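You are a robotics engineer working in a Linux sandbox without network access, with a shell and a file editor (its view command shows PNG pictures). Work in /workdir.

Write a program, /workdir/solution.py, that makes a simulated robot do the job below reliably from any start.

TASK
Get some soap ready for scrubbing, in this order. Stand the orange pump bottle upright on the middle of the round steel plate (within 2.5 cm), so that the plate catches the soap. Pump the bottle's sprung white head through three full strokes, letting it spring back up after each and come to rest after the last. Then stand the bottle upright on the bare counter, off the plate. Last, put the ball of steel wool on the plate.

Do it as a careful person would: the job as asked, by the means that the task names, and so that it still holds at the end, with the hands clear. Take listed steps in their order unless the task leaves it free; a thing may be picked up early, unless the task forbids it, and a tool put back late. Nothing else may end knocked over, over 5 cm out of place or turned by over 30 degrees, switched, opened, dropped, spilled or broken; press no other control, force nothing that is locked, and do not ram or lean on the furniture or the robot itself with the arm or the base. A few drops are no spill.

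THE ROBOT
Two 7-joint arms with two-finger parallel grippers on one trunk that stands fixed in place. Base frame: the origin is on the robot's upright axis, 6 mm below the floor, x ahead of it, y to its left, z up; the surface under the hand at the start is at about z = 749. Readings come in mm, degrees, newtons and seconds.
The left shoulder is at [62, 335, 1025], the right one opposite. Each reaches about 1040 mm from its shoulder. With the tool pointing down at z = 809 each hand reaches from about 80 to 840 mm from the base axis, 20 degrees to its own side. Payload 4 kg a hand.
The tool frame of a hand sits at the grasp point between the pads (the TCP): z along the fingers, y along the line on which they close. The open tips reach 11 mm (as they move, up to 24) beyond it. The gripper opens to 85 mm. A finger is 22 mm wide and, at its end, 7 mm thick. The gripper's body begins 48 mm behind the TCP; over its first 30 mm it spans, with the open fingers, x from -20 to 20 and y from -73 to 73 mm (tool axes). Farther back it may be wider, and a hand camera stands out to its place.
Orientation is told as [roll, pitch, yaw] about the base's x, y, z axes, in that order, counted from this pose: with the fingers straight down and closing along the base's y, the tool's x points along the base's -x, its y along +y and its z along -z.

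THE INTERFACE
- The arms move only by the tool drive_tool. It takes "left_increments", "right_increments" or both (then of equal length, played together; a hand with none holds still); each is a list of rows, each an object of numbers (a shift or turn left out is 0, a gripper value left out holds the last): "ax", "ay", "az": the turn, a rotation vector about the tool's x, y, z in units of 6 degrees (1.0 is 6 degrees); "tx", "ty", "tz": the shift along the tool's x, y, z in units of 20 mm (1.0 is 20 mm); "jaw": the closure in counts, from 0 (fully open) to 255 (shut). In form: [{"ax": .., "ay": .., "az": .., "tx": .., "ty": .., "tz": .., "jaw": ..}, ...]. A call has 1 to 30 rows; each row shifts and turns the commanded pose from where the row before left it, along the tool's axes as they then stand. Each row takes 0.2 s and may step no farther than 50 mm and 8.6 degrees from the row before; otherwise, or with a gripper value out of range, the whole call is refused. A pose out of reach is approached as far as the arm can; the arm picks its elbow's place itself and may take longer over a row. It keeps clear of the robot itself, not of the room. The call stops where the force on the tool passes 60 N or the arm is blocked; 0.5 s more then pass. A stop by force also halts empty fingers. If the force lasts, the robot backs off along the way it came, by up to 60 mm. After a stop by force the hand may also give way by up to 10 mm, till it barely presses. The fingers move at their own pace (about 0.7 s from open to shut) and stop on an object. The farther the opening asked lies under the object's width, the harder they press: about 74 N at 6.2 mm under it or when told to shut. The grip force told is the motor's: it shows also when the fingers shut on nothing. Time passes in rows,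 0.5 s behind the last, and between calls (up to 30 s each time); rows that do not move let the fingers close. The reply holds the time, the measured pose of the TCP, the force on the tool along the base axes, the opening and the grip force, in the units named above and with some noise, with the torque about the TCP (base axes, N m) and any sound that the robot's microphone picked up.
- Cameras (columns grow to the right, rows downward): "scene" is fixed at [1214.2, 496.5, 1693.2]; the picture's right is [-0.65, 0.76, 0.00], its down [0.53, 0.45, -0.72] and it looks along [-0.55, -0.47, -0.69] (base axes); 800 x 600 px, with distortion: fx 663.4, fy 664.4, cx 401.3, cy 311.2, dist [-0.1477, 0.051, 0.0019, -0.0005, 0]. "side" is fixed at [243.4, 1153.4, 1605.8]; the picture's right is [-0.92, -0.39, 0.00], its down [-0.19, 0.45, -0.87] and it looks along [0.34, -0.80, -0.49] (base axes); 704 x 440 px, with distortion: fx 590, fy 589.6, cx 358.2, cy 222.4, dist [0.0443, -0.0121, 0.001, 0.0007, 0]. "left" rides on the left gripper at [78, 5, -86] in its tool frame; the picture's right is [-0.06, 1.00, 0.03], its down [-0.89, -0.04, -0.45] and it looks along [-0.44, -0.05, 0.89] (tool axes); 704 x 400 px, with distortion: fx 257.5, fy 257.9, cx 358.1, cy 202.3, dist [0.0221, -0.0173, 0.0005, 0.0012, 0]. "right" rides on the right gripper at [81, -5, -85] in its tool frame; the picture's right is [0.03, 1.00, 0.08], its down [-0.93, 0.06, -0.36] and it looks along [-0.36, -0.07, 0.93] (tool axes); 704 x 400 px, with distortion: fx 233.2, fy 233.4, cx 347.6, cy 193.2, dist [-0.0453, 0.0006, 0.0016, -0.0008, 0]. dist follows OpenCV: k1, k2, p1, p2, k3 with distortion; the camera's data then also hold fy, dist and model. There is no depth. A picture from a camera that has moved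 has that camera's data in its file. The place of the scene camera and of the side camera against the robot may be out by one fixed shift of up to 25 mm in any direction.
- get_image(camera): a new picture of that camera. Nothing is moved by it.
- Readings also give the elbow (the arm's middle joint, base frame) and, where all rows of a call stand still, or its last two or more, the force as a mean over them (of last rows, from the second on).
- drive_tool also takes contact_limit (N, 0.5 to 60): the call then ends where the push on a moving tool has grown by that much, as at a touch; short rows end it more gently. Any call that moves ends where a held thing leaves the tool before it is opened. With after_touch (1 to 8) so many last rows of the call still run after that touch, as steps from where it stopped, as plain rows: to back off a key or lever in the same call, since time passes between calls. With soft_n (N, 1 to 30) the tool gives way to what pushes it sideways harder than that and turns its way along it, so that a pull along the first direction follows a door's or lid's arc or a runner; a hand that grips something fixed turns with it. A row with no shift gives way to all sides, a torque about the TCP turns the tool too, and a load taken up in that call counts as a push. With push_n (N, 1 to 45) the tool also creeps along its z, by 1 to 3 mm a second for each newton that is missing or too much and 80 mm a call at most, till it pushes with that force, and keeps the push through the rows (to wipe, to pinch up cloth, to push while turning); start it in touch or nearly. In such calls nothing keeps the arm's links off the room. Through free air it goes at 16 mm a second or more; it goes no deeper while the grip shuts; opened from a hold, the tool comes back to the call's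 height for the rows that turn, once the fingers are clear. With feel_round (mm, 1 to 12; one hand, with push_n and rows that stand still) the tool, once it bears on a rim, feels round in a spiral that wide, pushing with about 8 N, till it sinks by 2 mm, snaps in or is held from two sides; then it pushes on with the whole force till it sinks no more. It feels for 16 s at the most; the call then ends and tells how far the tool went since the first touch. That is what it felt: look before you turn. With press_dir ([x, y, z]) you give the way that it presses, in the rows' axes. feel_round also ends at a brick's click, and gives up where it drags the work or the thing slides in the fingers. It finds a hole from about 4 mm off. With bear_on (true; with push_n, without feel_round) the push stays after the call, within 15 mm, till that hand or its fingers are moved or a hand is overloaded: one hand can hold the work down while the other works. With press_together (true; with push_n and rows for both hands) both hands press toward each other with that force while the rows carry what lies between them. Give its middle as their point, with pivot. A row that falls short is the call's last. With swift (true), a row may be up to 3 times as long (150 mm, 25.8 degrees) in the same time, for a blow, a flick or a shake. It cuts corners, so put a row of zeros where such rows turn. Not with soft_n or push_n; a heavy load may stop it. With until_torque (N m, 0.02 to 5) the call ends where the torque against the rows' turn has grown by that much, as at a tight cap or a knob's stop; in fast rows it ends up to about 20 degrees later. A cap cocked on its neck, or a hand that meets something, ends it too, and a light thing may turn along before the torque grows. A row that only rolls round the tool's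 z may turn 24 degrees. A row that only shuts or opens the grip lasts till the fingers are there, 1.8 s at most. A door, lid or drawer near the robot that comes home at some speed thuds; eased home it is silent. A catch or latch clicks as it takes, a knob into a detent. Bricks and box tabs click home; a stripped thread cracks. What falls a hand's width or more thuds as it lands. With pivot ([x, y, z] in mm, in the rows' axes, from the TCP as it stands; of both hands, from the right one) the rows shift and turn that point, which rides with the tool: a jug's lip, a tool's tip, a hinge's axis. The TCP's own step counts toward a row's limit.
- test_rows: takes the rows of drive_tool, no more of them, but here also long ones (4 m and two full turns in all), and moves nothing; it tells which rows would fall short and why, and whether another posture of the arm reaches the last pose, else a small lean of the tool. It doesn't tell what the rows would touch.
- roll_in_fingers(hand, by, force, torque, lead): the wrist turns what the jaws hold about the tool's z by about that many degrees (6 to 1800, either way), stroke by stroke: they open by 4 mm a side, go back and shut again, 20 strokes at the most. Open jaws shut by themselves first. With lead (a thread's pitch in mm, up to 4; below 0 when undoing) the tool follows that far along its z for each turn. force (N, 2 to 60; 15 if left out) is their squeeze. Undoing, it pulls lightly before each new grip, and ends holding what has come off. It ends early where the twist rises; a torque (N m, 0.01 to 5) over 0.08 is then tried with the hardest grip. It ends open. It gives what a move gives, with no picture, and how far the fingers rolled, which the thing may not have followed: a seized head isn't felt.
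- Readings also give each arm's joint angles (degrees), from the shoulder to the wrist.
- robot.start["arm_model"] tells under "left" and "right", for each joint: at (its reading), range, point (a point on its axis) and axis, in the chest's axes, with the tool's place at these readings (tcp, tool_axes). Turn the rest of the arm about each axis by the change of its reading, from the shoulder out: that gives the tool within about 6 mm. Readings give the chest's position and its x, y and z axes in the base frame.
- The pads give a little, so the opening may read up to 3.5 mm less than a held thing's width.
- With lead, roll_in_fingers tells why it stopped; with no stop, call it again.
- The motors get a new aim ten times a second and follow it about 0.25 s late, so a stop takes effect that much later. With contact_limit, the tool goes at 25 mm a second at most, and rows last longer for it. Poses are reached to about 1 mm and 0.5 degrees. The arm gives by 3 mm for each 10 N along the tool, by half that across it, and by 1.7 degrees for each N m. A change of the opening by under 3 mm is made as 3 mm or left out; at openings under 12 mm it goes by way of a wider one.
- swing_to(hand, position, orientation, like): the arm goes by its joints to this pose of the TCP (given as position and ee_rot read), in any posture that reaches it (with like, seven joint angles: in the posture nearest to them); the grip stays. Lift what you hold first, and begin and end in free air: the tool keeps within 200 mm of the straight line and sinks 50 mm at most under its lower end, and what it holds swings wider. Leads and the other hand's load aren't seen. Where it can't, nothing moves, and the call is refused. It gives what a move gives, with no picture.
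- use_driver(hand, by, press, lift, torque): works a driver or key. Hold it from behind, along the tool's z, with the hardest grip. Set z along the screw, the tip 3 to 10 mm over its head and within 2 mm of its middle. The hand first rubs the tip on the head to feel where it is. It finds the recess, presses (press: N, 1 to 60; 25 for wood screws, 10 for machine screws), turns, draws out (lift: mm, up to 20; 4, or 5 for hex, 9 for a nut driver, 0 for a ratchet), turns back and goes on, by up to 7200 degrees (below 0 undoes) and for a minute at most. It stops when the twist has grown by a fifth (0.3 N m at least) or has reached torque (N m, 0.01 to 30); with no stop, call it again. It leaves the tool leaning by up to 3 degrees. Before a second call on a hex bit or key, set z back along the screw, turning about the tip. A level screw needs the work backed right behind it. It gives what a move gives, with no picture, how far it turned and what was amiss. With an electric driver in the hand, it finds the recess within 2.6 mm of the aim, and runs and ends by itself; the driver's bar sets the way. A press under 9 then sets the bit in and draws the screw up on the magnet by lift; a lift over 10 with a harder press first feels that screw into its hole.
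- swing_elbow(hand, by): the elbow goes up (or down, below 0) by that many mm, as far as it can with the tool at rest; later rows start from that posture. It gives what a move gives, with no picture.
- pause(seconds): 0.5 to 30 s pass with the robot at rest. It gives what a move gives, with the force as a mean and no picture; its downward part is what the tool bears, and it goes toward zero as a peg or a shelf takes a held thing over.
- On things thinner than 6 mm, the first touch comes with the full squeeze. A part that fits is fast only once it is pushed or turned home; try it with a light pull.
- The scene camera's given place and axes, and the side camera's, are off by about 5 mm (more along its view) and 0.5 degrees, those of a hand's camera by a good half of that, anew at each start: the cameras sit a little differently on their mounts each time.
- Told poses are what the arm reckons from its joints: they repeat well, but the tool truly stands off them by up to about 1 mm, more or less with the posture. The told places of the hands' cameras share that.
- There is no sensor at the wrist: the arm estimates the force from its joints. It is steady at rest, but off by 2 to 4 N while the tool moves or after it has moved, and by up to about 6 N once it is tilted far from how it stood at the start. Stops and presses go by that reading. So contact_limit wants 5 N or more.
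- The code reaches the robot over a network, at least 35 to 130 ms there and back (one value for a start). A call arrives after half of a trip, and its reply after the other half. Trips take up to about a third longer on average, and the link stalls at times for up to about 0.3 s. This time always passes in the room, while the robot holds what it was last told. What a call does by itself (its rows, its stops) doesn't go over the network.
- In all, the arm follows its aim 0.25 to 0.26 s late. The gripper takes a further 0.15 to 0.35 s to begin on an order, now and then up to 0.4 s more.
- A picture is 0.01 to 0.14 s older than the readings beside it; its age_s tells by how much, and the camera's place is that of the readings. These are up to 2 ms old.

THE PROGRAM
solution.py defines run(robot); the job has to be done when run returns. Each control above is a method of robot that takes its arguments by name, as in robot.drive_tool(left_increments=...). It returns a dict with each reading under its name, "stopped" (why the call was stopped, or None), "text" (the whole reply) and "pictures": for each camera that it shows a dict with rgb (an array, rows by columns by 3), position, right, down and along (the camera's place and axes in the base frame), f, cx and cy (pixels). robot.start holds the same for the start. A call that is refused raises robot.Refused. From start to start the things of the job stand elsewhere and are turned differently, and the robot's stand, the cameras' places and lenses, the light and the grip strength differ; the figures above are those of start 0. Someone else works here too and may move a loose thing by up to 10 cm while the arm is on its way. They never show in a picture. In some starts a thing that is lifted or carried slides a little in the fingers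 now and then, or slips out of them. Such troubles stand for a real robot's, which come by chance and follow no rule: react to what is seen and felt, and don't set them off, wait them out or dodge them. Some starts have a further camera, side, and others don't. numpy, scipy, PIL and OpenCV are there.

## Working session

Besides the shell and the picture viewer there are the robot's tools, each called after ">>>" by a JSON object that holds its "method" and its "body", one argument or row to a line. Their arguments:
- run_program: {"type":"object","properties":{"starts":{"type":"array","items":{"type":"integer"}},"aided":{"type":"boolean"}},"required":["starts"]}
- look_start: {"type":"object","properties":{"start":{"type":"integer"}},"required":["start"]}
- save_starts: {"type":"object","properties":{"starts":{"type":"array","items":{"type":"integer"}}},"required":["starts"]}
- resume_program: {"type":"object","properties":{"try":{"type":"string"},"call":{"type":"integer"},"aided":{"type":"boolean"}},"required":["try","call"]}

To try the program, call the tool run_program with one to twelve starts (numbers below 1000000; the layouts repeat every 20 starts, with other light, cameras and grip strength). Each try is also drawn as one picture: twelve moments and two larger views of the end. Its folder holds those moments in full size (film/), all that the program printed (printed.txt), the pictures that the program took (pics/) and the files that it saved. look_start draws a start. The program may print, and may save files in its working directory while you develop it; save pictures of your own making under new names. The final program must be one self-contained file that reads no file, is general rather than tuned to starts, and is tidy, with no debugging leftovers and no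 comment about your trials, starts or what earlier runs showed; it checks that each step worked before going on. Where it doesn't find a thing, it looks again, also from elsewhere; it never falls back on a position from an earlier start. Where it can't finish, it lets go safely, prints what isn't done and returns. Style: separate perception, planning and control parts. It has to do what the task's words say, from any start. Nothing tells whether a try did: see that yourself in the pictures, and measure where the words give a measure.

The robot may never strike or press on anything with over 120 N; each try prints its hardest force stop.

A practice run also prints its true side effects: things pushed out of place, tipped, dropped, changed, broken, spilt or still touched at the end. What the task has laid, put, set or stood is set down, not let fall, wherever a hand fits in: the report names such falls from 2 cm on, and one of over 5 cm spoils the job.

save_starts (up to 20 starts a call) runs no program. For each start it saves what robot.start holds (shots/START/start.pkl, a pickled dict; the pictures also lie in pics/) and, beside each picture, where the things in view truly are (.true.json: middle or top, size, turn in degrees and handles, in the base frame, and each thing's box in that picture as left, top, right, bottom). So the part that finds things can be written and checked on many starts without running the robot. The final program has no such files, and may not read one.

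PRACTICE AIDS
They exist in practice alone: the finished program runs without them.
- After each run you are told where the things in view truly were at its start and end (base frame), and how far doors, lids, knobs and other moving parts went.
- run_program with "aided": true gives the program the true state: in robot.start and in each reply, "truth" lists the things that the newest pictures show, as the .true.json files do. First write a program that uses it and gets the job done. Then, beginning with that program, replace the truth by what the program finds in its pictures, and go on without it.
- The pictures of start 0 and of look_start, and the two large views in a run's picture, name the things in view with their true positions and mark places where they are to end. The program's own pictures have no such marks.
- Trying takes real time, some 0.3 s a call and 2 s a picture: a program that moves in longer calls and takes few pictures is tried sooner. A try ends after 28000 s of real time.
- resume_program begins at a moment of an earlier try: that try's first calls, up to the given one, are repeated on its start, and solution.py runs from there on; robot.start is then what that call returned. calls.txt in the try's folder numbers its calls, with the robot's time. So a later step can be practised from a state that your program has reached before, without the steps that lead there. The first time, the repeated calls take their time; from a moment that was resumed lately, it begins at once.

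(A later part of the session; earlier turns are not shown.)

```bash
cd /workdir && cat src/2_bottle.py src/3_things.py
```

```text
def bottle_evidence(view, grid):
    """The gains for showing the body and the head at each point; the body's label is white too."""
    orange, pale = view.sample(view.orange, grid), view.sample(view.rgb.min(axis=2), grid)
    brightest = np.percentile(pale, 99.5) + 1
    white = ramp(pale, 0.62 * brightest, 0.85 * brightest)
    return [np.maximum(2 * orange, 0.9 * ramp(pale, 0.5 * brightest, 0.7 * brightest)) - 1, 1.6 * white * (1 - orange) - 0.8]


def bottle_windows(views, bottle, cell=1.0):
    return [Window(view, bottle.point((0, 0, 85)), 125 * bottle.scale, cell, bottle_evidence) for view in views]


def best_yaw(windows, bottle):
    """The bottle with its nozzle turned to where it fits best; in doubt it stays as it is."""
    angle = max(range(-180, 180, 15), key=lambda by: score(windows, replace(bottle, yaw=bottle.yaw + by)) - min(abs(by), 60))
    return replace(bottle, yaw=bottle.yaw + angle)


def size_bottle(views, guess):
    """Fit an upright bottle's place, height and size to several views."""
    def changed(by):
        return Bottle(guess.foot + by[:3] - 80 * by[3] * UP, guess.scale + by[3], guess.girth + by[4], guess.yaw + by[5])

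    def merit(bottle):
        return score(windows, bottle) - 1e5 * (bottle.girth - bottle.scale) ** 2

    for step in (10, 4, 2):
        windows = bottle_windows(views, guess)
        guess = best_yaw(windows, guess)
        guess = changed(climb(lambda by: merit(changed(by)), step * np.array([1, 1, 1, 0.01, 0.01, 1.5])))
    return guess


def prominence(windows, bottle):
    """How much more orange the bottle's place is than its surroundings."""
    return agreement(windows, bottle) - agreement(windows, replace(bottle, girth=2.5 * bottle.girth))


def find_bottle(views, lowest, highest):
    """Find an upright bottle of unknown size, its foot between two heights, where orange patches agree."""
    sights = [(view.origin, view.rays(middle)[0]) for view in views for middle in patch_middles(view.orange > 0.8, 4)]
    feet = []
    for (first, ray_a), (second, ray_b) in itertools.combinations(sights, 2):
        depths = np.linalg.lstsq(np.c_[ray_a, -ray_b], second - first, rcond=None)[0]
        a, b = first + depths[0] * ray_a, second + depths[1] * ray_b
        foot = (a + b) / 2 - 58 * UP
        meet = np.linalg.norm(first - second) > 80 and depths.min() > 80 and np.linalg.norm(a - b) < 60
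        if meet and lowest < foot[2] < highest and foot[0] > 0 and all(np.linalg.norm(foot - old) > 15 for old in feet):
            feet.append(foot)
    guesses = [Bottle(foot, 1.05, 1.05) for foot in feet]
    for guess in sorted(guesses, key=lambda guess: -prominence(bottle_windows(views, guess, 3.0), guess))[:3]:
        bottle = size_bottle(views, guess)
        witnesses = sum(agreement([window], bottle) > 0.3 for window in bottle_windows(views, bottle))
        if witnesses > 1 and 0.75 < bottle.scale < 1.35 and abs(bottle.girth - bottle.scale) < 0.2:
            return bottle
    return None


def orange_places(views, scene, grid, height):
    """The places on a grid over which the views show most orange at a height."""
    spread = 0.6 * scene.bottle.radius / cell_size(grid)
    return [place for place, _ in peaks(blur(sum(view.sample(view.orange, grid + height * UP) for view in views), spread),
                                        grid, 2, 45)]


def find_standing_bottle(views, scene, grid):
    """Find the bottle, whose size is known, standing where it was or anywhere on a grid."""
    def fitted(foot):
        def changed(by):
            return replace(guess, foot=scene.resting(guess.foot[:2] + by[:2]), yaw=guess.yaw + by[2])

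        guess = replace(scene.bottle, foot=scene.resting(foot), lean=(0, 0, 0))
        windows = bottle_windows(views, guess)
        for step in (8, 3):
            guess = best_yaw(windows, guess)
            guess = changed(climb(lambda by: score(windows, changed(by)) - abs(by[2]), (step, step, 1.5 * step)))
        return score(windows, guess), agreement(windows, guess), guess

    places = [scene.bottle.foot, *orange_places(views, scene, grid, 60 * scene.bottle.scale)]
    _, quality, bottle = max(map(fitted, places), key=lambda fit: fit[0])
    DEBUG["bottle"] = quality
    return bottle if quality > 0.4 else None


def find_held_bottle(view, bottle):
    """The bottle as it hangs in the fingers, where it may have slid."""
    windows = bottle_windows([view], bottle)
    shift = climb(lambda by: score(windows, replace(bottle, foot=bottle.foot + by)) - 5 * np.linalg.norm(by), (4, 4, -6))
    return replace(bottle, foot=bottle.foot + shift)


def log_colour(view, points, sigma=1.0):
    return np.log(blur(view.sample(view.rgb, points), sigma) + 12)


def tone(logs):
    """Brightness and two colour contrasts; in logarithms, a colour cast only shifts them."""
    return logs @ np.array([[1 / 3, 1, -0.5], [1 / 3, 0, 1], [1 / 3, -1, -0.5]], np.float32)


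def seen_well(view, points, border):
    return cv2.erode(view.sees(points).astype(np.uint8), round_kernel(border)).astype(np.float32)


def counter_edges(views, grid):
    """Per view, the slopes of the colour along the grid's columns and rows, and where they are valid."""
    for view in views:
        along_y, along_x = np.gradient(tone(log_colour(view, grid)) * (1, 2.5, 2.5), axis=(0, 1))
        yield along_x, along_y, seen_well(view, grid, 4) * (1.0 if view.on_hand else 0.5)


def room_direction(views, bottle):
    """The direction, up to right angles, that most level edges in the room share."""
    votes = np.zeros(180)
    for along_x, along_y, weight in counter_edges(views, plane_grid(bottle.foot, 900, 900, 5)):
        tensor = np.sum((along_x + 1j * along_y) ** 2, axis=-1)
        tensor = blur(tensor.real, 2.5) + 1j * blur(tensor.imag, 2.5)
        strength = np.tanh(np.abs(tensor) / 0.004) * cv2.erode(weight, round_kernel(5))
        votes += np.histogram(np.degrees(np.angle(tensor)) / 2 % 90, 180, (0, 90), weights=strength)[0]
    return np.argmax(ndimage.gaussian_filter1d(votes, 2, mode="wrap")) / 2 + 0.25


def find_counter(views, bottle):
    """The rectangle of edges round the bottle on which the views agree at the height of its foot."""
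    cell = 5
    half_x, half_y = (int(size * bottle.scale / 2 / cell) for size in COUNTER_SIZE)
    best, best_fit = None, 0.0
    for yaw in room_direction(views, bottle) - np.array([90, 180]):
        grid = plane_grid(bottle.foot, 2 * half_x * cell + 150, 2 * half_y * cell + 150, cell, yaw)
        ends, sides, total = 0, 0, 0.5
        for along_x, along_y, weight in counter_edges(views, grid):
            across = np.linalg.norm(cv2.blur(along_x, (1, 11)), axis=-1)
            lengthwise = np.linalg.norm(cv2.blur(along_y, (11, 1)), axis=-1)
            ends = ends + weight * np.tanh(np.maximum(across - 2 * lengthwise, 0) / 0.1)
            sides = sides + weight * np.tanh(np.maximum(lengthwise - 2 * across, 0) / 0.1)
            total = total + weight
        ends, sides = cv2.blur(ends / total, (1, 2 * half_y)), cv2.blur(sides / total, (2 * half_x, 1))
        near_ends, near_sides = cv2.dilate(ends, np.ones((1, 11))), cv2.dilate(sides, np.ones((5, 1)))
        fit = sum(np.roll(near_ends, side * half_x, 1) + 2 * np.roll(near_sides, side * half_y, 0) for side in (-1, 1))
        fit = blur(fit - 4 * cv2.blur(sides, (1, 2 * half_y - 10)), 2)
        local = (grid - bottle.foot) @ turn(UP, yaw) / cell
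        under_bottle = (np.abs(local[..., 0]) < half_x) & (np.abs(local[..., 1]) < half_y)
        fit *= under_bottle & (grid @ turn(UP, yaw)[:, 1] > half_y * cell + 120)
        row, column = np.unravel_index(np.argmax(fit), fit.shape)
        if fit[row, column] > best_fit:
            left, right = (peak_near(ends[row], column + side * half_x, 9) for side in (-1, 1))
            front, back = (peak_near(sides[:, column], row + side * half_y, 7) for side in (-1, 1))
            middle = (grid[front, left] + grid[back, right]) / 2
            best, best_fit = Counter(middle, yaw, (right - left) * cell, (back - front) * cell), fit[row, column]
    return best


def peak_near(profile, index, spread):
    return np.argmax((profile + 0.03) * np.exp(-0.5 * ((np.arange(len(profile)) - index) / spread) ** 2))


def ring(inner, outer, cell):
    """Weights that average over a ring, and the outward direction at each of them as a complex number."""
    steps = cell * np.arange(-int(outer / cell) - 1, int(outer / cell) + 2)
    offset = steps + 1j * steps[:, None]
    weights = np.clip(np.minimum(np.abs(offset) - inner, outer - np.abs(offset)) / cell + 0.5, 0, 1)
    return weights / weights.sum(), np.exp(1j * np.angle(offset))


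def correlate(image, kernel):
    return cv2.filter2D(image.astype(np.float32), -1, kernel.astype(np.float32), borderType=cv2.BORDER_CONSTANT)


def rim_evidence(views, grid, radii):
    """For each radius and centre, the share of that circle along which the views show an edge."""
    cell, edges, total = cell_size(grid), 0, 0
    for view in views:
        along_y, along_x = np.gradient(tone(log_colour(view, grid, 0.8))[..., 0])
        slope, weight = (along_x + 1j * along_y) / cell, seen_well(view, grid, 3)
        edges = edges + weight * np.tanh(np.abs(slope) / 0.04) * np.exp(1j * np.angle(slope))
        total = total + weight
    evidence = []
    for radius in radii:
        weights, outward = ring(radius - 3, radius + 3, cell)
        inward = -correlate(edges.real, weights * outward.real) - correlate(edges.imag, weights * outward.imag)
        evidence.append(inward / (correlate(total, weights) + 0.3))
    return np.array(evidence)


def find_plate(views, grid, radii, height):
    """The bright circle of one of some radii whose middle lies on a grid."""
    evidence = rim_evidence(views, grid + UP * height, radii)
    (foot, best), (_, second) = peaks(evidence.max(axis=0), grid, 2, 60)
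    DEBUG["plate"] = best, second
    return Disc(foot, radii[np.argmax(evidence.max(axis=(1, 2)))], height) if best > 0.25 else None


def glitter(view, grid):
    """How much each point shows a fine, colourless pattern, from 0 to 1."""
    bright = np.log(blur(view.rgb.mean(axis=2), 0.7) + 20)
    fine = view.sample(np.sqrt(np.maximum(cv2.cornerMinEigenVal(bright - blur(bright, 2.5), 5), 0)), grid) + 1e-5
    colour, seen = tone(log_colour(view, grid, 2.0))[..., 1:], view.sees(grid)
    tint = np.linalg.norm(colour - np.median(colour[seen], axis=0), axis=-1)
    return ramp(np.log(fine / np.percentile(fine[seen], 45)), 0.6, 1.4) * ramp(tint, 0.42, 0.27)


def find_wool(views, grid, scene):
    """The round patch of glitter that lies on the counter or on the plate."""
    cell, radius, height = cell_size(grid), WOOL_RADIUS * scene.bottle.scale, WOOL_HEIGHT * scene.bottle.scale
    level = grid + UP * 0.55 * height
    tall = [thing for thing in (scene.bottle, scene.carton) if thing is not None]
    sparkle, total = np.zeros((2, *grid.shape[:2]))
    for view in views:
        weight = seen_well(view, level, 2) * view.sample(view.free_of(tall), level)
        if np.count_nonzero(weight) > 500:
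            sparkle, total = sparkle + weight * glitter(view, level), total + weight
    inner, outer = ring(0.3 * radius, radius, cell)[0], ring(radius + 4, radius + 20, cell)[0]
    evidence = (correlate(sparkle, inner) / (correlate(total, inner) + 0.3)
                - correlate(sparkle, outer) / (correlate(total, outer) + 0.01))
    free = np.all([scene.counter.inset(grid) > 10] + [thing.distance(level) > radius / 2 for thing in tall], axis=0)
    (foot, best), (_, second) = peaks(blur(evidence, 2) * free, grid, 2, 60)
    DEBUG["wool"] = best, second
    return Disc(scene.resting(foot), radius, height) if best > 0.25 else None


def deep_blue(view, counter):
    """How much bluer than the counter each pixel is, from 0 to 1."""
    blueness = np.log(blur(view.rgb, 0.7) + 12) @ np.float32([-0.5, -0.5, 1])
    grid = counter.grid(10)
    usual = view.sample(blueness, grid)[view.sees(grid)]
    return ramp(blueness - np.median(np.r_[usual, 0]), 0.27, 0.42) * view.visible


def find_carton(views, counter, scale):
    """The tall blue carton: the smallest upright box that holds the blue of all views, with a margin."""
    def changed(by):
        return Carton(guess.foot + (*by[:2], 0), guess.yaw + by[2], guess.size + by[3:])

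    def merit(carton):
        return score(windows, carton) - 30 * np.sum((carton.size - size)[:2] ** 2)

    size, grid = np.array(CARTON_SIZE) * (scale, scale, 1), counter.grid(10)
    blue = {view: deep_blue(view, counter) for view in views}
    columns = sum(view.sample(blue[view], grid + UP * height) for view in views for height in (30, 80, 130, 180))
    foot = peaks(blur(columns, 4), grid, 1, 1)[0][0]
    windows = [Window(view, foot + UP * 120, 280, 3.0, lambda view, points: [view.sample(blue[view], points) - 0.03])
               for view in views]
    fits = []
    for yaw in range(0, 180, 45):
        guess = Carton(foot, yaw, size)
        for step in (20, 8):
            guess = changed(climb(lambda by: merit(changed(by)), step * np.array([1, 1, 1, 0.2, 0.2, 1])))
        fits.append(guess)
    carton = max(fits, key=merit)
    return replace(carton, size=carton.size + (6, 6, 25)) if agreement(windows, carton) > 0.05 else None


def oddness(view, grid, usable):
    """How far each point looks unlike plain counter, by its colour and by sharp edges, from 0 to 1."""
    picture = cv2.medianBlur(view.sample(view.rgb, grid).astype(np.uint8), 3)
    tones = tone(np.log(blur(picture, 0.7) + 12))
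    tint = np.linalg.norm(blur(tones[..., 1:], 1) - np.median(tones[usable], axis=0)[1:], axis=-1)
    slope = np.hypot(*np.gradient(tones[..., 0]))
    edges = cv2.morphologyEx(ramp(slope / np.median(slope[usable]), 3, 5).astype(np.float32), cv2.MORPH_CLOSE, round_kernel(3))
    return np.maximum(ramp(tint, 0.1, 0.2), edges)


def map_clutter(views, scene):
    """Map all that is neither bare counter nor a known thing; what no view shows counts as clutter too."""
    cell = 3.0
    grid = scene.counter.grid(cell)
    known = [thing for thing in (scene.bottle, scene.plate, scene.wool, scene.carton) if thing is not None]
    open_ground = np.all([scene.counter.inset(grid) > 20] + [thing.distance(grid + UP) > 18 for thing in known], axis=0)
    odd, total = np.full((2, *grid.shape[:2]), 0.1)
    for view in views:
        weight = seen_well(view, grid, 2) * view.sample(view.free_of(known), grid) * open_ground
        if np.count_nonzero(weight) > 2000:
            odd, total = odd + weight * oddness(view, grid, weight > 0), total + weight
    clutter = (blur(odd / total * open_ground, 3) > 0.35) & open_ground
    clutter = ndimage.binary_fill_holes(cv2.morphologyEx(clutter.astype(np.uint8), cv2.MORPH_CLOSE, round_kernel(6)))
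    return Clutter(scene.counter, cell, cell * cv2.distanceTransform((~(clutter & open_ground)).astype(np.uint8), cv2.DIST_L2, 5))


def first_sight(views, lowest, highest):
    bottle = find_bottle(views, lowest, highest)
    counter = bottle and find_counter(views, bottle)
    return counter and Scene(counter, bottle)


def survey_scene(views, guess):
    """All things on the counter. The hands' cameras, whose places are known best, measure the small ones."""
    near = [view for view in views if view.on_hand]
    bottle = size_bottle(near, find_standing_bottle(near[-3:], guess, guess.counter.grid(4)) or guess.bottle)
    scene = Scene(find_counter(views, bottle) or guess.counter, bottle)
    grid = scene.counter.grid(2, margin=60)
    scene.carton = find_carton(views, scene.counter, bottle.scale)
    scene.plate = find_plate(near, grid, PLATE_RADIUS * bottle.scale * np.arange(0.98, 1.08, 0.015), PLATE_RIM * bottle.scale)
    scene.wool = find_wool(near, grid, scene)
    if scene.plate and scene.wool:
        scene.clutter = map_clutter(near, scene)
    return scene


def find_again(views, scene, name, reach):
    """Find a known thing within some reach of where it was, or return None."""
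    thing = getattr(scene, name)
    grid = plane_grid(np.r_[thing.foot[:2], scene.counter.middle[2]], *[reach + thing.radius] * 2, 1.5 + reach / 1000)
    if name == "bottle":
        return find_standing_bottle(views, scene, grid)
    if name == "plate":
        return find_plate(views, grid, [thing.radius], thing.height)
    return find_wool(views, grid, scene)


DEBUG = {}
```

```bash
cd /workdir && cat src/5_arm.py src/6_plan.py
```

```text
# ---------------------------------------------------------------------------------------------
# Planning
# ---------------------------------------------------------------------------------------------

def shortfall(value, wanted, step):
    """A cost that is zero where a value is as large as wanted and one where it is a step short."""
    return (np.maximum(wanted - value, 0) / step) ** 2


def hand_spheres(width):
    """Spheres (x, y, z, radius) that cover the hand in its own frame; the first six are the pads."""
    gap, tip = width / 2, tip_reach(width)
    paired = ((6, gap + 3, tip - 6, 6), (-6, gap + 3, tip - 6, 6), (0, gap + 3, tip - 28, 12),
              (0, gap + 12, tip - 52, 19), (0, 43 + gap / 4, -65, 20), (55, 25, -147, 30))
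    single = [(82, 0, -99, 30), (-45, 0, -100, 22)] + [(0, 0, -z, 41) for z in range(88, 280, 42)]
    return np.array([(x, side * y, z, radius) for x, y, z, radius in paired for side in (-1, 1)] + single)


class Arm:
    """One arm's kinematics. Its methods work on stacks of postures, in radians."""

    def __init__(self, hand, start):
        model = start["arm_model"][hand]
        chest, axes = np.array(start["chest position"], float), np.array(start["chest axes"], float)
        self.zero = np.radians(model["at"])
        self.lowest, self.highest = np.radians(model["range"]).T
        self.points = chest + np.vstack([model["point"], model["tcp"]]) @ axes
        self.axes = unit(np.array(model["axis"]) @ axes)
        self.tool = Rotation.from_matrix((np.array(model["tool_axes"]) @ axes).T).as_matrix()
        self.shoulder = self.points[1]
        position, rotation = tool_pose(start, hand)
        camera = View(hand, start["pictures"][hand], start)
        self.eye = (camera.origin - position) @ rotation
        self.gaze = unit(camera.axes[2] - 0.2 * camera.axes[1]) @ rotation

    def chain(self, joints):
        """The places of the joints and the TCP, the joints' axes and the tool's rotation."""
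        rotation = np.broadcast_to(np.eye(3), joints.shape[:-1] + (3, 3))
        points, axes = [np.broadcast_to(self.points[0], joints.shape[:-1] + (3,))], []
        for axis, link, angle in zip(self.axes, np.diff(self.points, axis=0), np.moveaxis(joints - self.zero, -1, 0)):
            cross, angle = np.cross(np.eye(3), axis), angle[..., None, None]
            axes.append(rotation @ axis)
            rotation = rotation @ (np.eye(3) + np.sin(angle) * cross + (1 - np.cos(angle)) * (cross @ cross))
            points.append(points[-1] + rotation @ link)
        return np.stack(points, axis=-2), np.stack(axes, axis=-2), rotation @ self.tool

    def pose(self, joints):
        points, _, rotation = self.chain(joints)
        return points[..., -1, :], rotation

    def solve(self, positions, rotations, joints, rounds):
        """Move postures the least way toward poses, as the robot does; also tell which arrive."""
        for _ in range(rounds):
            points, axes, tool = self.chain(joints)
            twist = Rotation.from_matrix(rotations @ tool.swapaxes(1, 2)).as_rotvec()
            error = np.c_[positions - points[:, -1], 300 * twist]
            effect = np.concatenate([np.cross(axes, points[:, -1:] - points[:, :-1]), 300 * axes], axis=2)
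            step = (effect @ np.linalg.solve(effect.swapaxes(1, 2) @ effect + 100 * np.eye(6), error[..., None]))[..., 0]
            joints = joints + step / np.maximum(1, np.abs(step).max(axis=1, keepdims=True) / 0.35)
        return joints, np.linalg.norm(error, axis=1) < 3

    def postures(self, positions, rotations, lean):
        """Elbow-up postures for poses, the elbow leaning to one side by about so many radians."""
        wrist = positions - np.linalg.norm(self.points[-1] - self.points[5]) * rotations[..., 2] - self.shoulder
        joints = np.outer(lean, (1, 0, -1.4, 0, 0, 0, 0)) + np.radians((0, 35, 0, 75, 0, 55, 0))
        joints[:, 0] += self.axes[0, 2] * np.arctan2(wrist[:, 1], wrist[:, 0])
        roll = self.pose(joints)[1].swapaxes(1, 2) @ rotations
        joints[:, 6] = np.arctan2(roll[:, 1, 0] - roll[:, 0, 1], roll[:, 0, 0] + roll[:, 1, 1])
        return (self.solve(positions, rotations, joints, 12)[0] + np.pi) % (2 * np.pi) - np.pi

    def rests(self):
        """Postures with the hand drawn up near the shoulder."""
        return np.radians([(swivel, *fold) for swivel in (-60, -30, 0, 30, 55)
                           for fold in ((0, 0, 75, 0, 100, 0), (-15, 0, 85, 0, 105, 0), (-10, 0, 62, 0, 108, 0))])

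    def spheres(self, joints, width):
        """Centres and radii of spheres that cover the hand, the forearm and the upper arm, in this order."""
        points, _, rotation = self.chain(joints)
        hand = hand_spheres(width)
        shares = np.array([(0, 0, 4), (0, 1, 3), (0, 2, 2), (0, 3, 1), (0, 4, 0), (1, 3, 0), (2, 2, 0), (3, 1, 0)]) / 4
        centres = [points[..., -1:, :] + hand[:, :3] @ rotation.swapaxes(-1, -2), shares @ points[..., (1, 3, 5), :]]
        return np.concatenate(centres, axis=-2), np.r_[hand[:, 3], 65, 58, 58, 62, 85, 68, 62, 62]

    def strain(self, joints):
        """A cost for coming near the joints' stops or a straight wrist."""
        room = np.degrees(np.minimum(joints - self.lowest, self.highest - joints)).min(axis=-1)
        cost = shortfall(room, 22, 8) + shortfall(np.abs(np.degrees(joints[..., 5])), 18, 6)
        return np.where(room > 3, cost, np.inf)


@dataclass
class Reach:
    """One way to bring a hand to a pose: along the tool's axis, from a posture that stands off it."""
    position: np.ndarray
    rotation: np.ndarray
    cost: float
    opening: float = 0.0
    span: float = 0.0
    hand: str = None
    joints: np.ndarray = None
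    onward: tuple = ()

    def moved(self, before, after):
        """The same reach for a thing that has moved a little."""
        change = turn(UP, after.yaw - before.yaw)
        return replace(self, position=after.foot + change @ (self.position - before.foot), rotation=change @ self.rotation)


@dataclass
class Route:
    """A carried thing's way: the places of its foot, and how far it has turned at each."""
    feet: np.ndarray
    turns: np.ndarray
    cost: float

    def poses(self, offset, rotation):
        """The tool's poses, from its offset to the foot and its rotation at the start."""
        return self.feet + self.turns @ offset, self.turns @ rotation


def leaning(heading, tilt, roll=0.0):
    """The tool pointing down and tilted toward a heading; without roll, its camera is on the far side."""
    return turn(UP, heading) @ turn(ACROSS, -tilt) @ turn(UP, 180 + roll) @ TOOL_DOWN


def bottle_grips(bottle):
    """Grips on two flat faces of the pump's head, clear above the neck."""
    height = max((HEAD_BOTTOM + HEAD_TOP) / 2, BOTTLE_HEIGHTS[-1] + 35 / bottle.scale)
    across = (0, 2.0, 0.0, 62.0, HEAD_WIDTH)
    lengthwise = (90, (HEAD_BACK + HEAD_FRONT) / 2, 6.0, OPEN, HEAD_FRONT - HEAD_BACK)
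    return [Reach(bottle.point((ahead, 0, height)), leaning(bottle.yaw + heading, tilt, roll),
                  cost + (tilt / 35) ** 2, opening, span * bottle.scale)
            for heading, ahead, cost, opening, span in (across, lengthwise)
            for tilt in range(-50, 51, 10) for roll in (0, 180)]


def wool_grips(wool):
    """Grips round the wool with both finger tips just off the surface under it."""
    span = WOOL_SQUEEZE * 2 * wool.radius
    return [Reach(wool.foot + UP * (tip_reach(span) * np.cos(np.radians(tilt)) + 11 * np.sin(np.radians(abs(tilt))) + 3),
                  leaning(heading, tilt), (tilt / 35) ** 2, OPEN, span)
            for heading in range(0, 360, 15) for tilt in (-30, -15, 0, 15, 30, 40, 50, 60, 66)]


def pump_presses(bottle):
    """Poses in which the lowest part of the shut finger tips just meets the head over its stem."""
    presses = []
    for heading, tilt in itertools.product(range(0, 360, 20), (-20, 0, 15, 25, 35, 45)):
        rotation = leaning(heading, tilt)
        tip = rotation @ (-9 * np.sign(tilt), 0, tip_reach(0))
        presses.append(Reach(bottle.point((2, 0, HEAD_TOP)) - tip, rotation, (tilt / 22) ** 2))
    return presses


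class Planner:
    """Chooses motions that keep the arms clear of the scene and of each other."""

    def __init__(self, arms, scene, joints, widths):
        self.arms, self.scene, self.joints, self.widths = arms, scene, joints, widths

    def clearance(self, hand, joints, width, touching=()):
        """The least distance of an arm from the scene and the trunk; the pads may touch the things named."""
        centres, radii = self.arms[hand].spheres(joints, width)
        gaps = np.concatenate([self.scene.distance(centres[..., :6, :], touching) + 8,
                               self.scene.distance(centres[..., 6:, :])], axis=-1) - radii
        left, right = (self.arms[side].points[0] for side in HANDS)
        far = centres[..., :-4, :]
        trunk = [outside(apart(far, arm.shoulder) - 60, far[..., 2] - arm.shoulder[2] - 60) for arm in self.arms.values()]
        trunk.append(box_distance(far, right - (250, 100, 100), left + (80, 100, 0)))
        return np.minimum(gaps.min(axis=-1), (np.min(trunk, axis=0) - radii[:-4]).min(axis=-1))

    def arm_gap(self, hand, joints, other_joints):
        """For each posture of one arm, its least distance from some postures of the other."""
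        centres, radii = self.arms[hand].spheres(joints, OPEN)
        gaps = [np.linalg.norm(centres[..., None, :] - others, axis=-1) - radii - radii[:, None]
                for others in self.arms[other_hand(hand)].spheres(np.atleast_2d(other_joints), OPEN)[0]]
        return np.min(gaps, axis=(0, -1, -2))

    def follow(self, hand, joints, positions, rotations, width, touching):
        """Lead each of some postures through its own row of poses; give the costs and the postures passed."""
        arm, cost, passed = self.arms[hand], np.zeros(len(joints)), []
        for step in range(positions.shape[1]):
            joints, alive = joints.copy(), np.flatnonzero(np.isfinite(cost))
            passed.append(joints)
            if len(alive):
                joints[alive], arrived = arm.solve(positions[alive, step], rotations[alive, step], joints[alive], 5)
                gap = self.clearance(hand, joints[alive], width, touching)
                here = arm.strain(joints[alive]) + shortfall(gap, 32, 8)
                cost[alive] = np.where(arrived & (gap > 2), np.maximum(cost[alive], here), np.inf)
        return cost, np.stack(passed, axis=1)

    def reaches(self, options, standoff, touching=()):
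        """Those options that an arm can carry out, each with its hand and posture, the cheapest first."""
        found = []
        for hand, opening in itertools.product(HANDS, {option.opening for option in options}):
            arm, now = self.arms[hand], self.joints[hand]
            chosen = [option for option in options if option.opening == opening and option.hand in (None, hand)]
            leans, chosen = np.repeat((0, -0.5, 0.5, np.nan), len(chosen)), chosen * 4
            rotations = np.array([option.rotation for option in chosen])
            positions = np.array([[option.position - back * option.rotation[:, 2] for back in np.linspace(standoff, 0, 3)]
                                  for option in chosen])
            joints = arm.postures(positions[:, 0], rotations, np.nan_to_num(leans))
            kept = np.isnan(leans)
            joints[kept] = arm.solve(positions[kept, 0], rotations[kept], np.tile(now, (kept.sum(), 1)), 6)[0]
            costs = self.follow(hand, joints, positions, np.stack([rotations] * 3, axis=1), opening, touching)[0]
            costs += np.tanh(2 * np.linalg.norm(joints - now, axis=1)) + 0.3 * (joints[:, 2] ** 2 + joints[:, 4] ** 2)
            costs += shortfall(apart(positions[:, -1], self.arms[other_hand(hand)].shoulder), 520, 100)
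            costs[np.linalg.norm(arm.pose(joints)[0] - positions[:, 0], axis=1) > 3] = np.inf
            found += [replace(option, cost=option.cost + cost, hand=hand, joints=posture)
                      for option, cost, posture in zip(chosen, costs, joints) if np.isfinite(cost)]
        return sorted(found, key=lambda reach: reach.cost)

    def viewpoint(self, target, distance):
        """A pose from which a hand's camera looks down on a place, its picture lying along the counter."""
        options = []
        for (hand, arm), tilt, roll in itertools.product(self.arms.items(), range(0, 76, 15), range(-90, 91, 15)):
            rotation = leaning(bearing(target - arm.shoulder), tilt, roll)
            gaze = rotation @ arm.gaze
            askew = rotation[:, 1] @ turn(UP, self.scene.counter.yaw)
            options += [Reach(target - farther * distance * gaze - rotation @ arm.eye, rotation,
                              12 * (1 + gaze[2]) + 6 * (1 - askew[0] ** 2) + 8 * farther, hand=hand)
                        for farther in (1, 1.2, 1.5)]
        return cheapest(self.reaches(options, 0), "no hand can look there")

    def press(self):
        return cheapest(self.reaches(pump_presses(self.scene.bottle), PRESS_STANDOFF, ("bottle",)),
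                        "the pump is out of reach")

    def routes(self, name, goal):
        """For each amount of turning, the best way for a thing to a goal: low, short and over the counter."""
        thing, routes = getattr(self.scene, name), []
        start = self.scene.resting(thing.foot)
        shares = np.r_[0, np.linspace(0, 1, 7), 1]
        aloft = np.r_[0, np.ones(7), 0]
        aside = np.cross(UP, goal - start) / max(apart(goal, start), 150)
        shapes = np.array(list(itertools.product((0, -50, 50, -100, 100, -170, 170), (CARRY_HEIGHT, 75))))
        feet = np.array([start + np.outer(shares, goal - start) + np.outer(4 * shares * (1 - shares), bow * aside)
                         + np.outer(aloft, lift * UP) for bow, lift in shapes])
        detour = np.abs(shapes[:, 0]) / 120 + (shapes[:, 1] - CARRY_HEIGHT) / 12
        detour += shortfall(self.scene.counter.inset(feet[:, 2:-2]), 55, 20).max(axis=1)
        for angle in range(-150, 151, 25):
            turns = turn(UP, angle * shares)
            points = feet[:, :, None] + (thing.extremes() - thing.foot) @ turns.swapaxes(1, 2)
            gaps = self.scene.distance(points[:, 2:-1], (name, "counter")).min(axis=2)
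            costs = detour + shortfall(gaps, 22, 6).sum(axis=1) + (angle / 110) ** 2
            routes.append(Route(feet[np.argmin(costs)], turns, costs.min()))
        return routes

    def carries(self, name, grips, goals):
        """The grips from which a thing can be carried to a goal and left there, each with its route."""
        foot, found = getattr(self.scene, name).foot, []
        routes = [replace(route, cost=route.cost + cost) for goal, cost in goals for route in self.routes(name, goal)]
        for grip in grips:
            arm = self.arms[grip.hand]
            positions, rotations = map(np.array, zip(*(route.poses(grip.position - foot, grip.rotation) for route in routes)))
            positions = np.concatenate([positions[:, 1:], positions[:, -1:] - STANDOFF * rotations[:, -1:, :, 2]], axis=1)
            rotations = np.concatenate([rotations[:, 1:], rotations[:, -1:]], axis=1)
            joints = arm.solve(grip.position, grip.rotation, grip.joints[None], 8)[0].repeat(len(routes), axis=0)
            costs, passed = self.follow(grip.hand, joints, positions, rotations, grip.opening, (name, "counter", "plate"))
            found += [(grip.cost + route.cost + cost, replace(grip, onward=tuple(postures)), route)
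                      for route, cost, postures in zip(routes, costs, passed) if np.isfinite(cost)]
        return [item[1:] for item in sorted(found, key=lambda item: item[0])]

    def pick(self, name, goals):
        thing = getattr(self.scene, name)
        options = bottle_grips(thing) if name == "bottle" else wool_grips(thing)
        grips = self.reaches(options, STANDOFF, (name, "counter") + ("plate",) * (name == "bottle"))
        distinct = {(grip.hand, grip.rotation.tobytes()): grip for grip in reversed(grips)}
        grips = sorted(distinct.values(), key=lambda grip: grip.cost)[:60]
        return cheapest(self.carries(name, grips, goals), f"no arm can take the {name} to its place")[0]

    def carry(self, name, grip, goals):
        held = replace(grip, joints=self.joints[grip.hand])
        return cheapest(self.carries(name, [held], goals), f"the arm cannot carry the {name} to its place")[1]

    def plate_middle(self):
        return [(self.scene.resting(self.scene.plate.foot), 0.0)]

    def bare_places(self):
        """Some places for the bottle, with their costs: on bare counter and out of the wool's way."""
        scene, counter = self.scene, self.scene.counter
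        grid = counter.grid(10).reshape(-1, 3)
        room = np.minimum(scene.distance(grid + 5 * UP, ("bottle", "counter")), counter.inset(grid) - 15) - scene.bottle.radius
        ends = np.array([scene.wool.foot, scene.plate.foot])
        shoulder = min((arm.shoulder for arm in self.arms.values()), key=lambda point: apart(point, ends).max())
        wrists = ends + 130 * unit((shoulder - ends) * (1, 1, 0))
        aside = np.min([from_segment(grid, *line) for line in (ends, wrists, *zip(ends, wrists))], axis=0)
        headroom = scene.distance(grid + UP * HEAD_TOP * scene.bottle.scale, ("bottle",))
        costs = shortfall(room, 50, 10) + shortfall(aside, 170, 35) + shortfall(headroom, 110, 20)
        costs = np.where(room > 10, costs + apart(grid, scene.bottle.foot) / 150, np.inf)
        places = [(place, -value) for place, value in peaks(-costs, grid, 5, 80)]
        if not places:
            raise Failure("there is no bare place for the bottle")
        return places

    def path(self, hand, goal, mind_other=True):
        """Postures that lead an arm to a goal by straight swings, beginning with its present one."""
        arm, ends = self.arms[hand], np.array([self.joints[hand], goal])
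        positions, rotations = arm.pose(ends)
        inward = unit((arm.shoulder - positions) * (1, 1, 0))
        drawn = [arm.solve(positions + up * UP + back * inward, rotations, ends, 8)[0] for up, back in ((90, 70), (200, 110))]
        nodes = np.clip(np.vstack([ends, *drawn, arm.rests()]), arm.lowest + 0.02, arm.highest - 0.02)
        first, second = np.triu_indices(len(nodes), 1)
        sweeps = np.linspace(nodes[first], nodes[second], 14, axis=1)
        gaps = self.clearance(hand, sweeps, self.widths[hand])
        if mind_other:
            gaps = np.minimum(gaps, self.arm_gap(hand, sweeps, self.joints[other_hand(hand)]))
        lengths = np.linalg.norm((nodes[first] - nodes[second]) * (1, 1, 1, 1, 0.6, 0.6, 0.4), axis=1)
        graph = np.zeros((len(nodes),) * 2)
        usable = gaps.min(axis=1) > min(0, gaps[0, 0] - 3)
        graph[first, second] = usable * (0.3 + lengths * (1 + shortfall(gaps, 50, 10).mean(axis=1)))
        before, order = dijkstra(graph, directed=False, indices=1, return_predecessors=True)[1], [0]
        while order[-1] != 1:
            order.append(before[order[-1]])
            if order[-1] < 0:
                raise Failure(f"the {hand} arm has no clear way")
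        return nodes[order]

    def retreat(self, hand, other_postures):
        """A path to the resting posture that is best out of the way of some postures of the other arm."""
        rests = self.arms[hand].rests()
        costs = shortfall(self.clearance(hand, rests, OPEN), 80, 15) + np.linalg.norm(rests - self.joints[hand], axis=1)
        for rest in rests[np.argsort(costs + shortfall(self.arm_gap(hand, rests, other_postures), 160, 30))[:5]]:
            with suppress(Failure):
                return self.path(hand, rest)
        return self.joints[hand][None]

    def make_way(self, reach):
        """A path that takes the other arm out of the way of a reach; it stays if it is clear already."""
        path, other = self.path(reach.hand, reach.joints, mind_other=False), other_hand(reach.hand)
        end = self.arms[reach.hand].solve(reach.position, reach.rotation, reach.joints[None], 8)[0]
        swept = np.vstack([*np.linspace(path[:-1], path[1:], 6)[1:], end, *reach.onward])
        return self.joints[other][None] if self.arm_gap(other, self.joints[other], swept) > 70 else self.retreat(other, swept)


def other_hand(hand):
    return HANDS[1 - HANDS.index(hand)]


def cheapest(choices, complaint):
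    if not choices:
        raise Failure(complaint)
    return choices[0]
```

```bash
cd /workdir && cat src/7_link.py src/8_job.py src/debug.py
```

```text
# ---------------------------------------------------------------------------------------------
# Control
# ---------------------------------------------------------------------------------------------

def rows_through(positions, rotations, pace):
    """The rows of drive_tool that lead through some poses at up to so many mm a row."""
    rows = []
    for shift, rotation, onward in zip(np.diff(positions, axis=0), rotations, rotations[1:]):
        twist = Rotation.from_matrix(rotation.T @ onward).as_rotvec(degrees=True)
        count = int(np.ceil(max(np.linalg.norm(shift) / pace, np.linalg.norm(twist) / 6, 1)))
        for row in range(count):
            axes = rotation @ Rotation.from_rotvec(twist * row / count, degrees=True).as_matrix()
            amounts = np.r_[shift @ axes / 20, twist / 6] / count
            rows.append(dict(zip(("tx", "ty", "tz", "ax", "ay", "az"), amounts.tolist())))
    return rows


class Link:
    """The robot's controls, with its newest readings."""

    def __init__(self, robot):
        self.robot, self.readings = robot, dict(robot.start)

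    def call(self, control, **arguments):
        """Give an order and tell whether it ran to its end."""
        reply = getattr(self.robot, control)(**arguments)
        self.readings.update(reply)
        return not reply.get("stopped")

    def pose(self, hand):
        return tool_pose(self.readings, hand)

    def joints(self, hand):
        return np.radians(self.readings[hand + "_joint angles"])

    def width(self, hand):
        return self.readings[hand + "_width"]

    def squeeze(self, hand):
        return self.readings[hand + "_grip_force"]

    def upward_force(self, hand):
        return self.readings[hand + "_force"][2]

    def view(self, camera):
        self.call("get_image", camera=camera)
        return View(camera, self.readings["pictures"][camera], self.readings)

    def drive(self, hand, rows, **options):
        return all(self.call("drive_tool", **{hand + "_increments": rows[first:first + 30]}, **options)
                   for first in range(0, len(rows), 30))

    def follow(self, hand, positions, rotations, pace, **options):
        """Move through some poses and tell whether the hand arrived."""
        position, rotation = self.pose(hand)
        rows = rows_through([position, *positions], [rotation, *rotations], pace)
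        return self.drive(hand, rows, **options) and np.linalg.norm(self.pose(hand)[0] - positions[-1]) < 5

    def shift(self, hand, offset, pace, **options):
        position, rotation = self.pose(hand)
        return self.drive(hand, rows_through([position, position + offset], [rotation] * 2, pace), **options)

    def set_jaws(self, hand, opening):
        self.drive(hand, [{"jaw": round(255 * (1 - opening / OPEN))}, {}, {}])

    def swing(self, hand, position, rotation, joints):
        orientation = Rotation.from_matrix(rotation @ TOOL_DOWN).as_euler("xyz", degrees=True)
        return self.call("swing_to", hand=hand, position=position.tolist(), orientation=orientation.tolist(),
                         like=np.degrees(joints).tolist())


class Job:
    """The steps of the job. Each one looks at its result and is repeated until that is right."""

    def __init__(self, robot):
        self.link = Link(robot)
        self.arms = {hand: Arm(hand, robot.start) for hand in HANDS}
        self.views = [View(camera, picture, robot.start) for camera, picture in robot.start["pictures"].items()]
        self.scene = None
        self.held = None
        self.strokes = 0

    def planner(self):
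        return Planner(self.arms, self.scene, {hand: self.link.joints(hand) for hand in HANDS},
                       {hand: self.link.width(hand) for hand in HANDS})

    def swing(self, hand, path):
        """Follow postures in short swings, or by rows where the robot finds no swing."""
        arm = self.arms[hand]
        for start, end in zip(path, path[1:]):
            pieces = int(np.abs((end - start) / (1, 1, 1, 1, 1.5, 1.5, 3)).max() / 0.9) + 1
            for joints in np.linspace(start, end, pieces + 1)[1:]:
                try:
                    arrived = self.link.swing(hand, *arm.pose(joints), joints)
                except self.link.robot.Refused:
                    arrived = self.link.follow(hand, *arm.pose(np.linspace(self.link.joints(hand), joints, 9)[1:]), 30)
                if not arrived:
                    raise Failure(f"the {hand} arm was held up on its way")

    def go_to(self, reach):
        self.swing(other_hand(reach.hand), self.planner().make_way(reach))
        self.swing(reach.hand, self.planner().path(reach.hand, reach.joints))

    def withdraw(self, hand, distance=STANDOFF):
        self.link.shift(hand, -distance * self.link.pose(hand)[1][:, 2], 12)

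    def look_at(self, place, distance):
        reach = self.planner().viewpoint(place, distance)
        self.go_to(reach)
        return self.link.view(reach.hand)

    def look_along_counter(self, shares):
        counter = self.scene.counter
        return [self.look_at(counter.to_base((share * counter.length, 0, 0)), 1.2 * counter.depth) for share in shares]

    def get_bearings(self):
        """Find the bottle and the counter before the arms go anywhere."""
        height = min(self.link.pose(hand)[0][2] for hand in HANDS)
        for attempt in range(3):
            for hand in HANDS:
                self.link.set_jaws(hand, 0)
                if attempt:
                    position, rotation = self.link.pose(hand)
                    self.link.follow(hand, [position + 40 * UP], [turn(ACROSS, -12) @ rotation], 10, contact_limit=15)
                self.views.append(self.link.view(hand))
            self.scene = first_sight(self.views, height - 560, height - 120)
            if self.scene is not None:
                return
        raise Failure("the bottle and the counter are not to be seen")

    def survey(self):
        self.get_bearings()
        for shares in ((0.3, 0.0, -0.3), (-0.15, 0.15), (0.42, -0.42)):
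            self.views += self.look_along_counter(shares)
            self.scene = survey_scene(self.views, self.scene)
            if self.scene.plate is not None and self.scene.wool is not None:
                return
        raise Failure("the plate or the steel wool is not to be seen")

    def glance(self, name, view):
        """Update a thing's place from one view and tell whether it was seen."""
        thing = find_again([view], self.scene, name, 150)
        if thing is not None:
            setattr(self.scene, name, thing)
        return thing is not None

    def locate(self, name, view):
        """Update a thing's place, from other viewpoints if this view does not show it."""
        if self.glance(name, view) or self.glance(name, self.look_at(getattr(self.scene, name).foot, 400)):
            return
        thing = find_again(self.look_along_counter((0.3, 0.0, -0.3)), self.scene, name, self.scene.counter.length)
        if thing is None:
            raise Failure(f"the {name} is not to be seen where it can be taken")
        setattr(self.scene, name, thing)

    def approach(self, name, plan, stops):
        """Bring a hand to a thing, looking at each stop on the way, and begin anew if the thing has moved."""
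        for _ in range(ATTEMPTS):
            planned, reach = getattr(self.scene, name), plan(self.planner())
            self.go_to(reach)
            self.link.set_jaws(reach.hand, reach.opening)
            for back in stops:
                aimed = getattr(self.scene, name)
                aim = reach.moved(planned, aimed)
                arrived = self.link.follow(aim.hand, [aim.position - back * aim.rotation[:, 2]], [aim.rotation], 5,
                                           contact_limit=GUARD_FORCE)
                seen = self.glance(name, self.link.view(aim.hand))
                found = getattr(self.scene, name)
                if not (arrived and seen and displacement(planned, found) < 25 and displacement(aimed, found) < 8 + back / 4):
                    break
            else:
                return aim
            self.withdraw(aim.hand, stops[0] + (self.link.pose(aim.hand)[0] - aim.position) @ aim.rotation[:, 2])
            self.locate(name, self.link.view(aim.hand))
        raise Failure(f"the hand does not get to the {name}")

    def holds(self, grip):
        return self.link.squeeze(grip.hand) > 1.5 and abs(self.link.width(grip.hand) - grip.span) < 6

    def take(self, name, goals):
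        """Grip a thing so that it can be carried to one of the goals; tell whether it is held."""
        grip = self.approach(name, lambda planner: planner.pick(name, goals(planner)), (STANDOFF, 48, 0))
        self.link.set_jaws(grip.hand, 0 if name == "bottle" else grip.span)
        self.held = grip
        return self.holds(grip)

    def carry(self, name, goals):
        """Bring the held thing over one of the goals and set it down; tell whether it got there."""
        hand, early = self.held.hand, 0
        for _ in range(ATTEMPTS):
            thing, (position, rotation) = getattr(self.scene, name), self.link.pose(hand)
            planner = self.planner()
            route = planner.carry(name, replace(self.held, position=position, rotation=rotation), goals(planner))
            positions, rotations = route.poses(position - thing.foot, rotation)
            self.link.follow(hand, positions[1:-1], rotations[1:-1], 14)
            thing = carried(thing, position, rotation, *self.link.pose(hand))
            setattr(self.scene, name, thing)
            if not self.holds(self.held):
                return False
            view = self.link.view(hand)
            if name == "bottle":
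                thing = self.scene.bottle = find_held_bottle(view, thing)
            goal = route.feet[-1]
            if self.scene.on_plate(goal):
                self.glance("plate", view)
                goal = self.scene.resting(self.scene.plate.foot)
            if apart(goal, thing.foot) < 25:
                if self.lower(name, goal) or early:
                    return True
                early += 1
        raise Failure(f"the {name} does not get to its place")

    def lower(self, name, goal):
        """Lower the held thing onto a goal and tell whether it came all the way down."""
        hand, thing = self.held.hand, getattr(self.scene, name)
        before = self.link.pose(hand)
        way = goal - thing.foot
        self.link.shift(hand, way * (1, 1, 0), 8)
        if self.link.shift(hand, (way[2] + 7) * UP, 5, contact_limit=GUARD_FORCE):
            self.link.shift(hand, -8 * UP, 1.2, contact_limit=TOUCH_FORCE)
        setattr(self.scene, name, carried(thing, *before, *self.link.pose(hand)))
        return getattr(self.scene, name).foot[2] - goal[2] < 7

    def let_go(self):
        grip, self.held = self.held, None
        self.link.set_jaws(grip.hand, grip.opening)
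        self.withdraw(grip.hand)

    def move(self, name, goals, done):
        """Take a thing to one of the goals, again and again until the scene looks as it should."""
        for _ in range(ATTEMPTS):
            if self.take(name, goals):
                self.carry(name, goals)
            hand = self.held.hand
            self.let_go()
            view = self.link.view(hand)
            self.locate(name, view)
            self.locate("plate", view)
            if done():
                return
        raise Failure(f"the {name} does not stay in its place")

    def stand_bottle_on_plate(self):
        self.move("bottle", Planner.plate_middle, self.scene.bottle_centred)

    def press(self, hand):
        """Push the head down till it stops, let it spring back and tell whether that was a full stroke."""
        start, length = self.link.pose(hand)[0], STROKE * self.scene.bottle.scale
        ordered, here, touch = np.zeros(3), start, None
        unloaded = self.link.upward_force(hand)
        while True:
            step = np.r_[np.clip(0.7 * (start - here)[:2], -1.5, 1.5), -PRESS_STEP]
            free = self.link.shift(hand, step, 5)
            ordered, last, here = ordered + step, here, self.link.pose(hand)[0]
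            force, depth = self.link.upward_force(hand) - unloaded, start[2] - here[2]
            if touch is None and -ordered[2] - depth > 1.5:
                touch = depth
            stopped = last[2] - here[2] < 0.2 * PRESS_STEP
            full = stopped and touch is not None and depth - touch > 0.7 * length
            if full or force > PRESS_FORCE or not free or depth > PRESS_GAP + 2 * length:
                break
        self.link.shift(hand, -ordered, 6)
        self.link.call("pause", seconds=2)
        return full or 0.6 * length < depth - PRESS_GAP <= 2 * length

    def pump(self):
        for _ in range(ATTEMPTS):
            if not self.scene.bottle_centred():
                self.stand_bottle_on_plate()
            aim = self.approach("bottle", Planner.press, (PRESS_STANDOFF, PRESS_GAP))
            aimed, above = self.scene.bottle, self.link.pose(aim.hand)
            while self.strokes < STROKES:
                view = self.link.view(aim.hand)
                self.glance("plate", view)
                in_place = self.glance("bottle", view) and displacement(aimed, self.scene.bottle) < 8
                if not (in_place and self.scene.bottle_centred() and self.press(aim.hand)):
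                    break
                self.strokes += 1
                self.link.follow(aim.hand, *zip(above), 5)
            self.withdraw(aim.hand, PRESS_STANDOFF)
            if self.strokes == STROKES:
                return
            self.locate("bottle", self.link.view(aim.hand))
        raise Failure(f"only {self.strokes} full strokes were made")

    def stand_bottle_aside(self):
        self.move("bottle", Planner.bare_places, self.scene.bottle_aside)

    def lay_wool_on_plate(self):
        self.move("wool", Planner.plate_middle, self.scene.wool_on_plate)

    def clear_hands(self):
        """Set down whatever is still held and draw both arms back."""
        if self.held is not None:
            self.link.shift(self.held.hand, -90 * UP, 2, contact_limit=TOUCH_FORCE)
            self.let_go()
        for hand in HANDS if self.scene is not None else ():
            self.swing(hand, self.planner().retreat(hand, self.link.joints(other_hand(hand))))


def run(robot):
    job = Job(robot)
    steps = [("find the things", job.survey),
             ("stand the bottle on the plate", job.stand_bottle_on_plate),
             ("pump three full strokes", job.pump),
             ("stand the bottle on the bare counter", job.stand_bottle_aside),
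             ("put the steel wool on the plate", job.lay_wool_on_plate)]
    try:
        while steps:
            steps[0][1]()
            print("Done:", steps.pop(0)[0])
    except (Failure, robot.Refused) as reason:
        print(f"Stopped because {reason}. Not done:", "; ".join(step[0] for step in steps))
    try:
        job.clear_hands()
    except (Failure, robot.Refused) as reason:
        print(f"The arms are not drawn back because {reason}.")


# ================================ DEV ONLY ================================
import pickle, time, traceback
CHEAT = True
class Spy:
    def __init__(s, r):
        s.r = r; s.start = r.start; s.Refused = r.Refused; s.T = {}; s.n = 0; s.st = {}; s.tag = 'start'; s.up(r.start)
        for c, p in r.start['pictures'].items(): s.save(c, p)
    def up(s, rep):
        s.st.update({k: v for k, v in rep.items() if k not in ('pictures', 'truth')})
        for t in rep.get('truth') or []: s.T[t['name']] = t
    def save(s, c, p):
        p = dict(p); p['rgb'] = cv2.imencode('.png', np.array(p['rgb'], np.uint8))[1]; s.n += 1
        sc = JOB[0].scene if JOB else None
        est = {k: dict(vars(v)) for k, v in vars(sc).items() if v is not None and k != 'clutter'} if sc else {}
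        pickle.dump(dict(cam=c, pic=p, st=dict(s.st), T=dict(s.T), est=est, tag=[f.name for f in traceback.extract_stack() if hasattr(Job, f.name)]), open(f'v{s.n:03d}.pkl', 'wb'))
    def __getattr__(s, name):
        def f(**k):
            try: rep = getattr(s.r, name)(**k)
            except s.Refused as e: log('REFUSED', name, str(e)[:150]); raise
            s.up(rep)
            if name == 'get_image': s.save(k['camera'], rep['pictures'][k['camera']])
            h = k.get('hand') or k.get('camera') or ('left' if 'left_increments' in k else 'right')
            if name == 'swing_to':
                d = np.abs(np.array(k['like']) - rep[h + '_joint angles']).max()
                if d > 8: log('LIKE off', h, np.round(k['like']), rep[h + '_joint angles'])
            if name == 'drive_tool': log('  drv', h[0], len(k[h + '_increments']), *[s.st[h + '_' + x] for x in ('position', 'force', 'width', 'grip_force')], s.T.get('hand wash pump', {}).get('now'), s.T.get('hand wash bottle', {}).get('tilt'))
            if rep.get('stopped'): log('STOPPED', name, rep['stopped'][:110])
            return rep
        return f
JOB = []; SPY = []; Counter.foot = property(lambda s: s.middle)
def log(*a):
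    with open('log.txt', 'a') as F, np.printoptions(precision=1, suppress=True, linewidth=200): print(f"{SPY[0].st['t']:.0f} v{SPY[0].n}" if SPY else '', *a, file=F)
def true_scene():
    t = SPY[0].T; c = t['utility counter']; sc = c['size'][1] / 978; z = c['top'][2]; b = t['hand wash bottle']
    S = Scene(Counter(np.array(c['top']), c['yaw'] - 270, 1030 * sc, 431 * sc), Bottle(np.array([*b['centre'][:2], b['foot_top_z'][0]]), sc, sc, b['yaw'] - 90))
    if 'steel side plate' in t: S.plate = Disc(np.array([*t['steel side plate']['centre'][:2], z]), 83 * sc, 14.3 * sc)
    if 'steel scourer' in t: S.wool = Disc(S.resting(np.array(t['steel scourer']['centre'])), 33.5 * sc, 32 * sc)
    return S
if CHEAT:
    def first_sight(v, a, b): S = true_scene(); return Scene(S.counter, S.bottle)
    def survey_scene(v, s):
        S = true_scene(); c = S.counter; g = plane_grid(c.middle, c.length / 2, c.depth / 2, 5, c.yaw)
        S.clutter = Clutter(c, 5, np.minimum(apart(g, np.array(SPY[0].T['lantern charging cradle']['centre'])) - 65, c.to_local(g)[..., 0] + 290))
        k = SPY[0].T.get('washing powder box')
        if k: S.carton = Carton(np.array([*k['centre'][:2], c.middle[2]]), k['yaw'], np.array(k['size']))
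        return S
    def find_again(v, s, name, r): return getattr(true_scene(), name)
    def find_held_bottle(v, b): return true_scene().bottle
def _wrap(owner, name, show):
    f = owner[name] if isinstance(owner, dict) else getattr(owner, name)
    def g(*a, **k):
        t = time.process_time(); r = f(*a, **k); log(name, *show(r, *a), f'({time.process_time() - t:.1f}s)'); return r
    owner.__setitem__(name, g) if isinstance(owner, dict) else setattr(owner, name, g)
def _thing(r, name):
    if r is None: return [name, 'NONE']
    t = getattr(true_scene(), name, None) if SPY[0].T else None
    return [name, r.foot, round(r.yaw)] + (['err', r.foot - t.foot, round((r.yaw - t.yaw + 180) % 360 - 180) * (name != 'wool')] if t else [])
_reach = lambda r, *a: [r.hand, 'tilt', round(np.degrees(np.arccos(min(1, -r.rotation[2, 2])))), 'cost', round(r.cost, 1), 'span', round(r.span), np.degrees(r.joints).round()]
_wrap(globals(), 'find_again', lambda r, v, s, n, d: _thing(r, n)); _wrap(globals(), 'find_held_bottle', lambda r, v, b: _thing(r, 'bottle') + ['slid', r.foot - b.foot])
for n in ('first_sight', 'survey_scene'): _wrap(globals(), n, lambda r, *a: sum([['\n   '] + _thing(getattr(r, k), k) for k in ('counter', 'bottle', 'plate', 'wool', 'carton') if getattr(r, k)], [round(r.bottle.scale, 3)]) if r else ['NONE'])
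for n in ('pick', 'press', 'viewpoint'): _wrap(Planner, n, _reach)
_wrap(Planner, 'carry', lambda r, *a: [r.feet[-1], 'turn', round(bearing(r.turns[-1][:, 0])), 'cost', round(r.cost, 1)])
for n in ('press', 'lower', 'holds'): _wrap(Job, n, lambda r, *a: ['->', r])
_run, _init = run, Job.__init__
def _i(s, r): _init(s, r); JOB.append(s)
Job.__init__ = _i
SURVEY_ONLY = False
if SURVEY_ONLY:
    def _stop(s): raise Failure('survey only')
    Job.stand_bottle_on_plate = _stop; Job.clear_hands = lambda s: None
def run(robot):
    JOB.clear(); SPY.clear(); SPY.append(Spy(robot)); _run(SPY[0])
```

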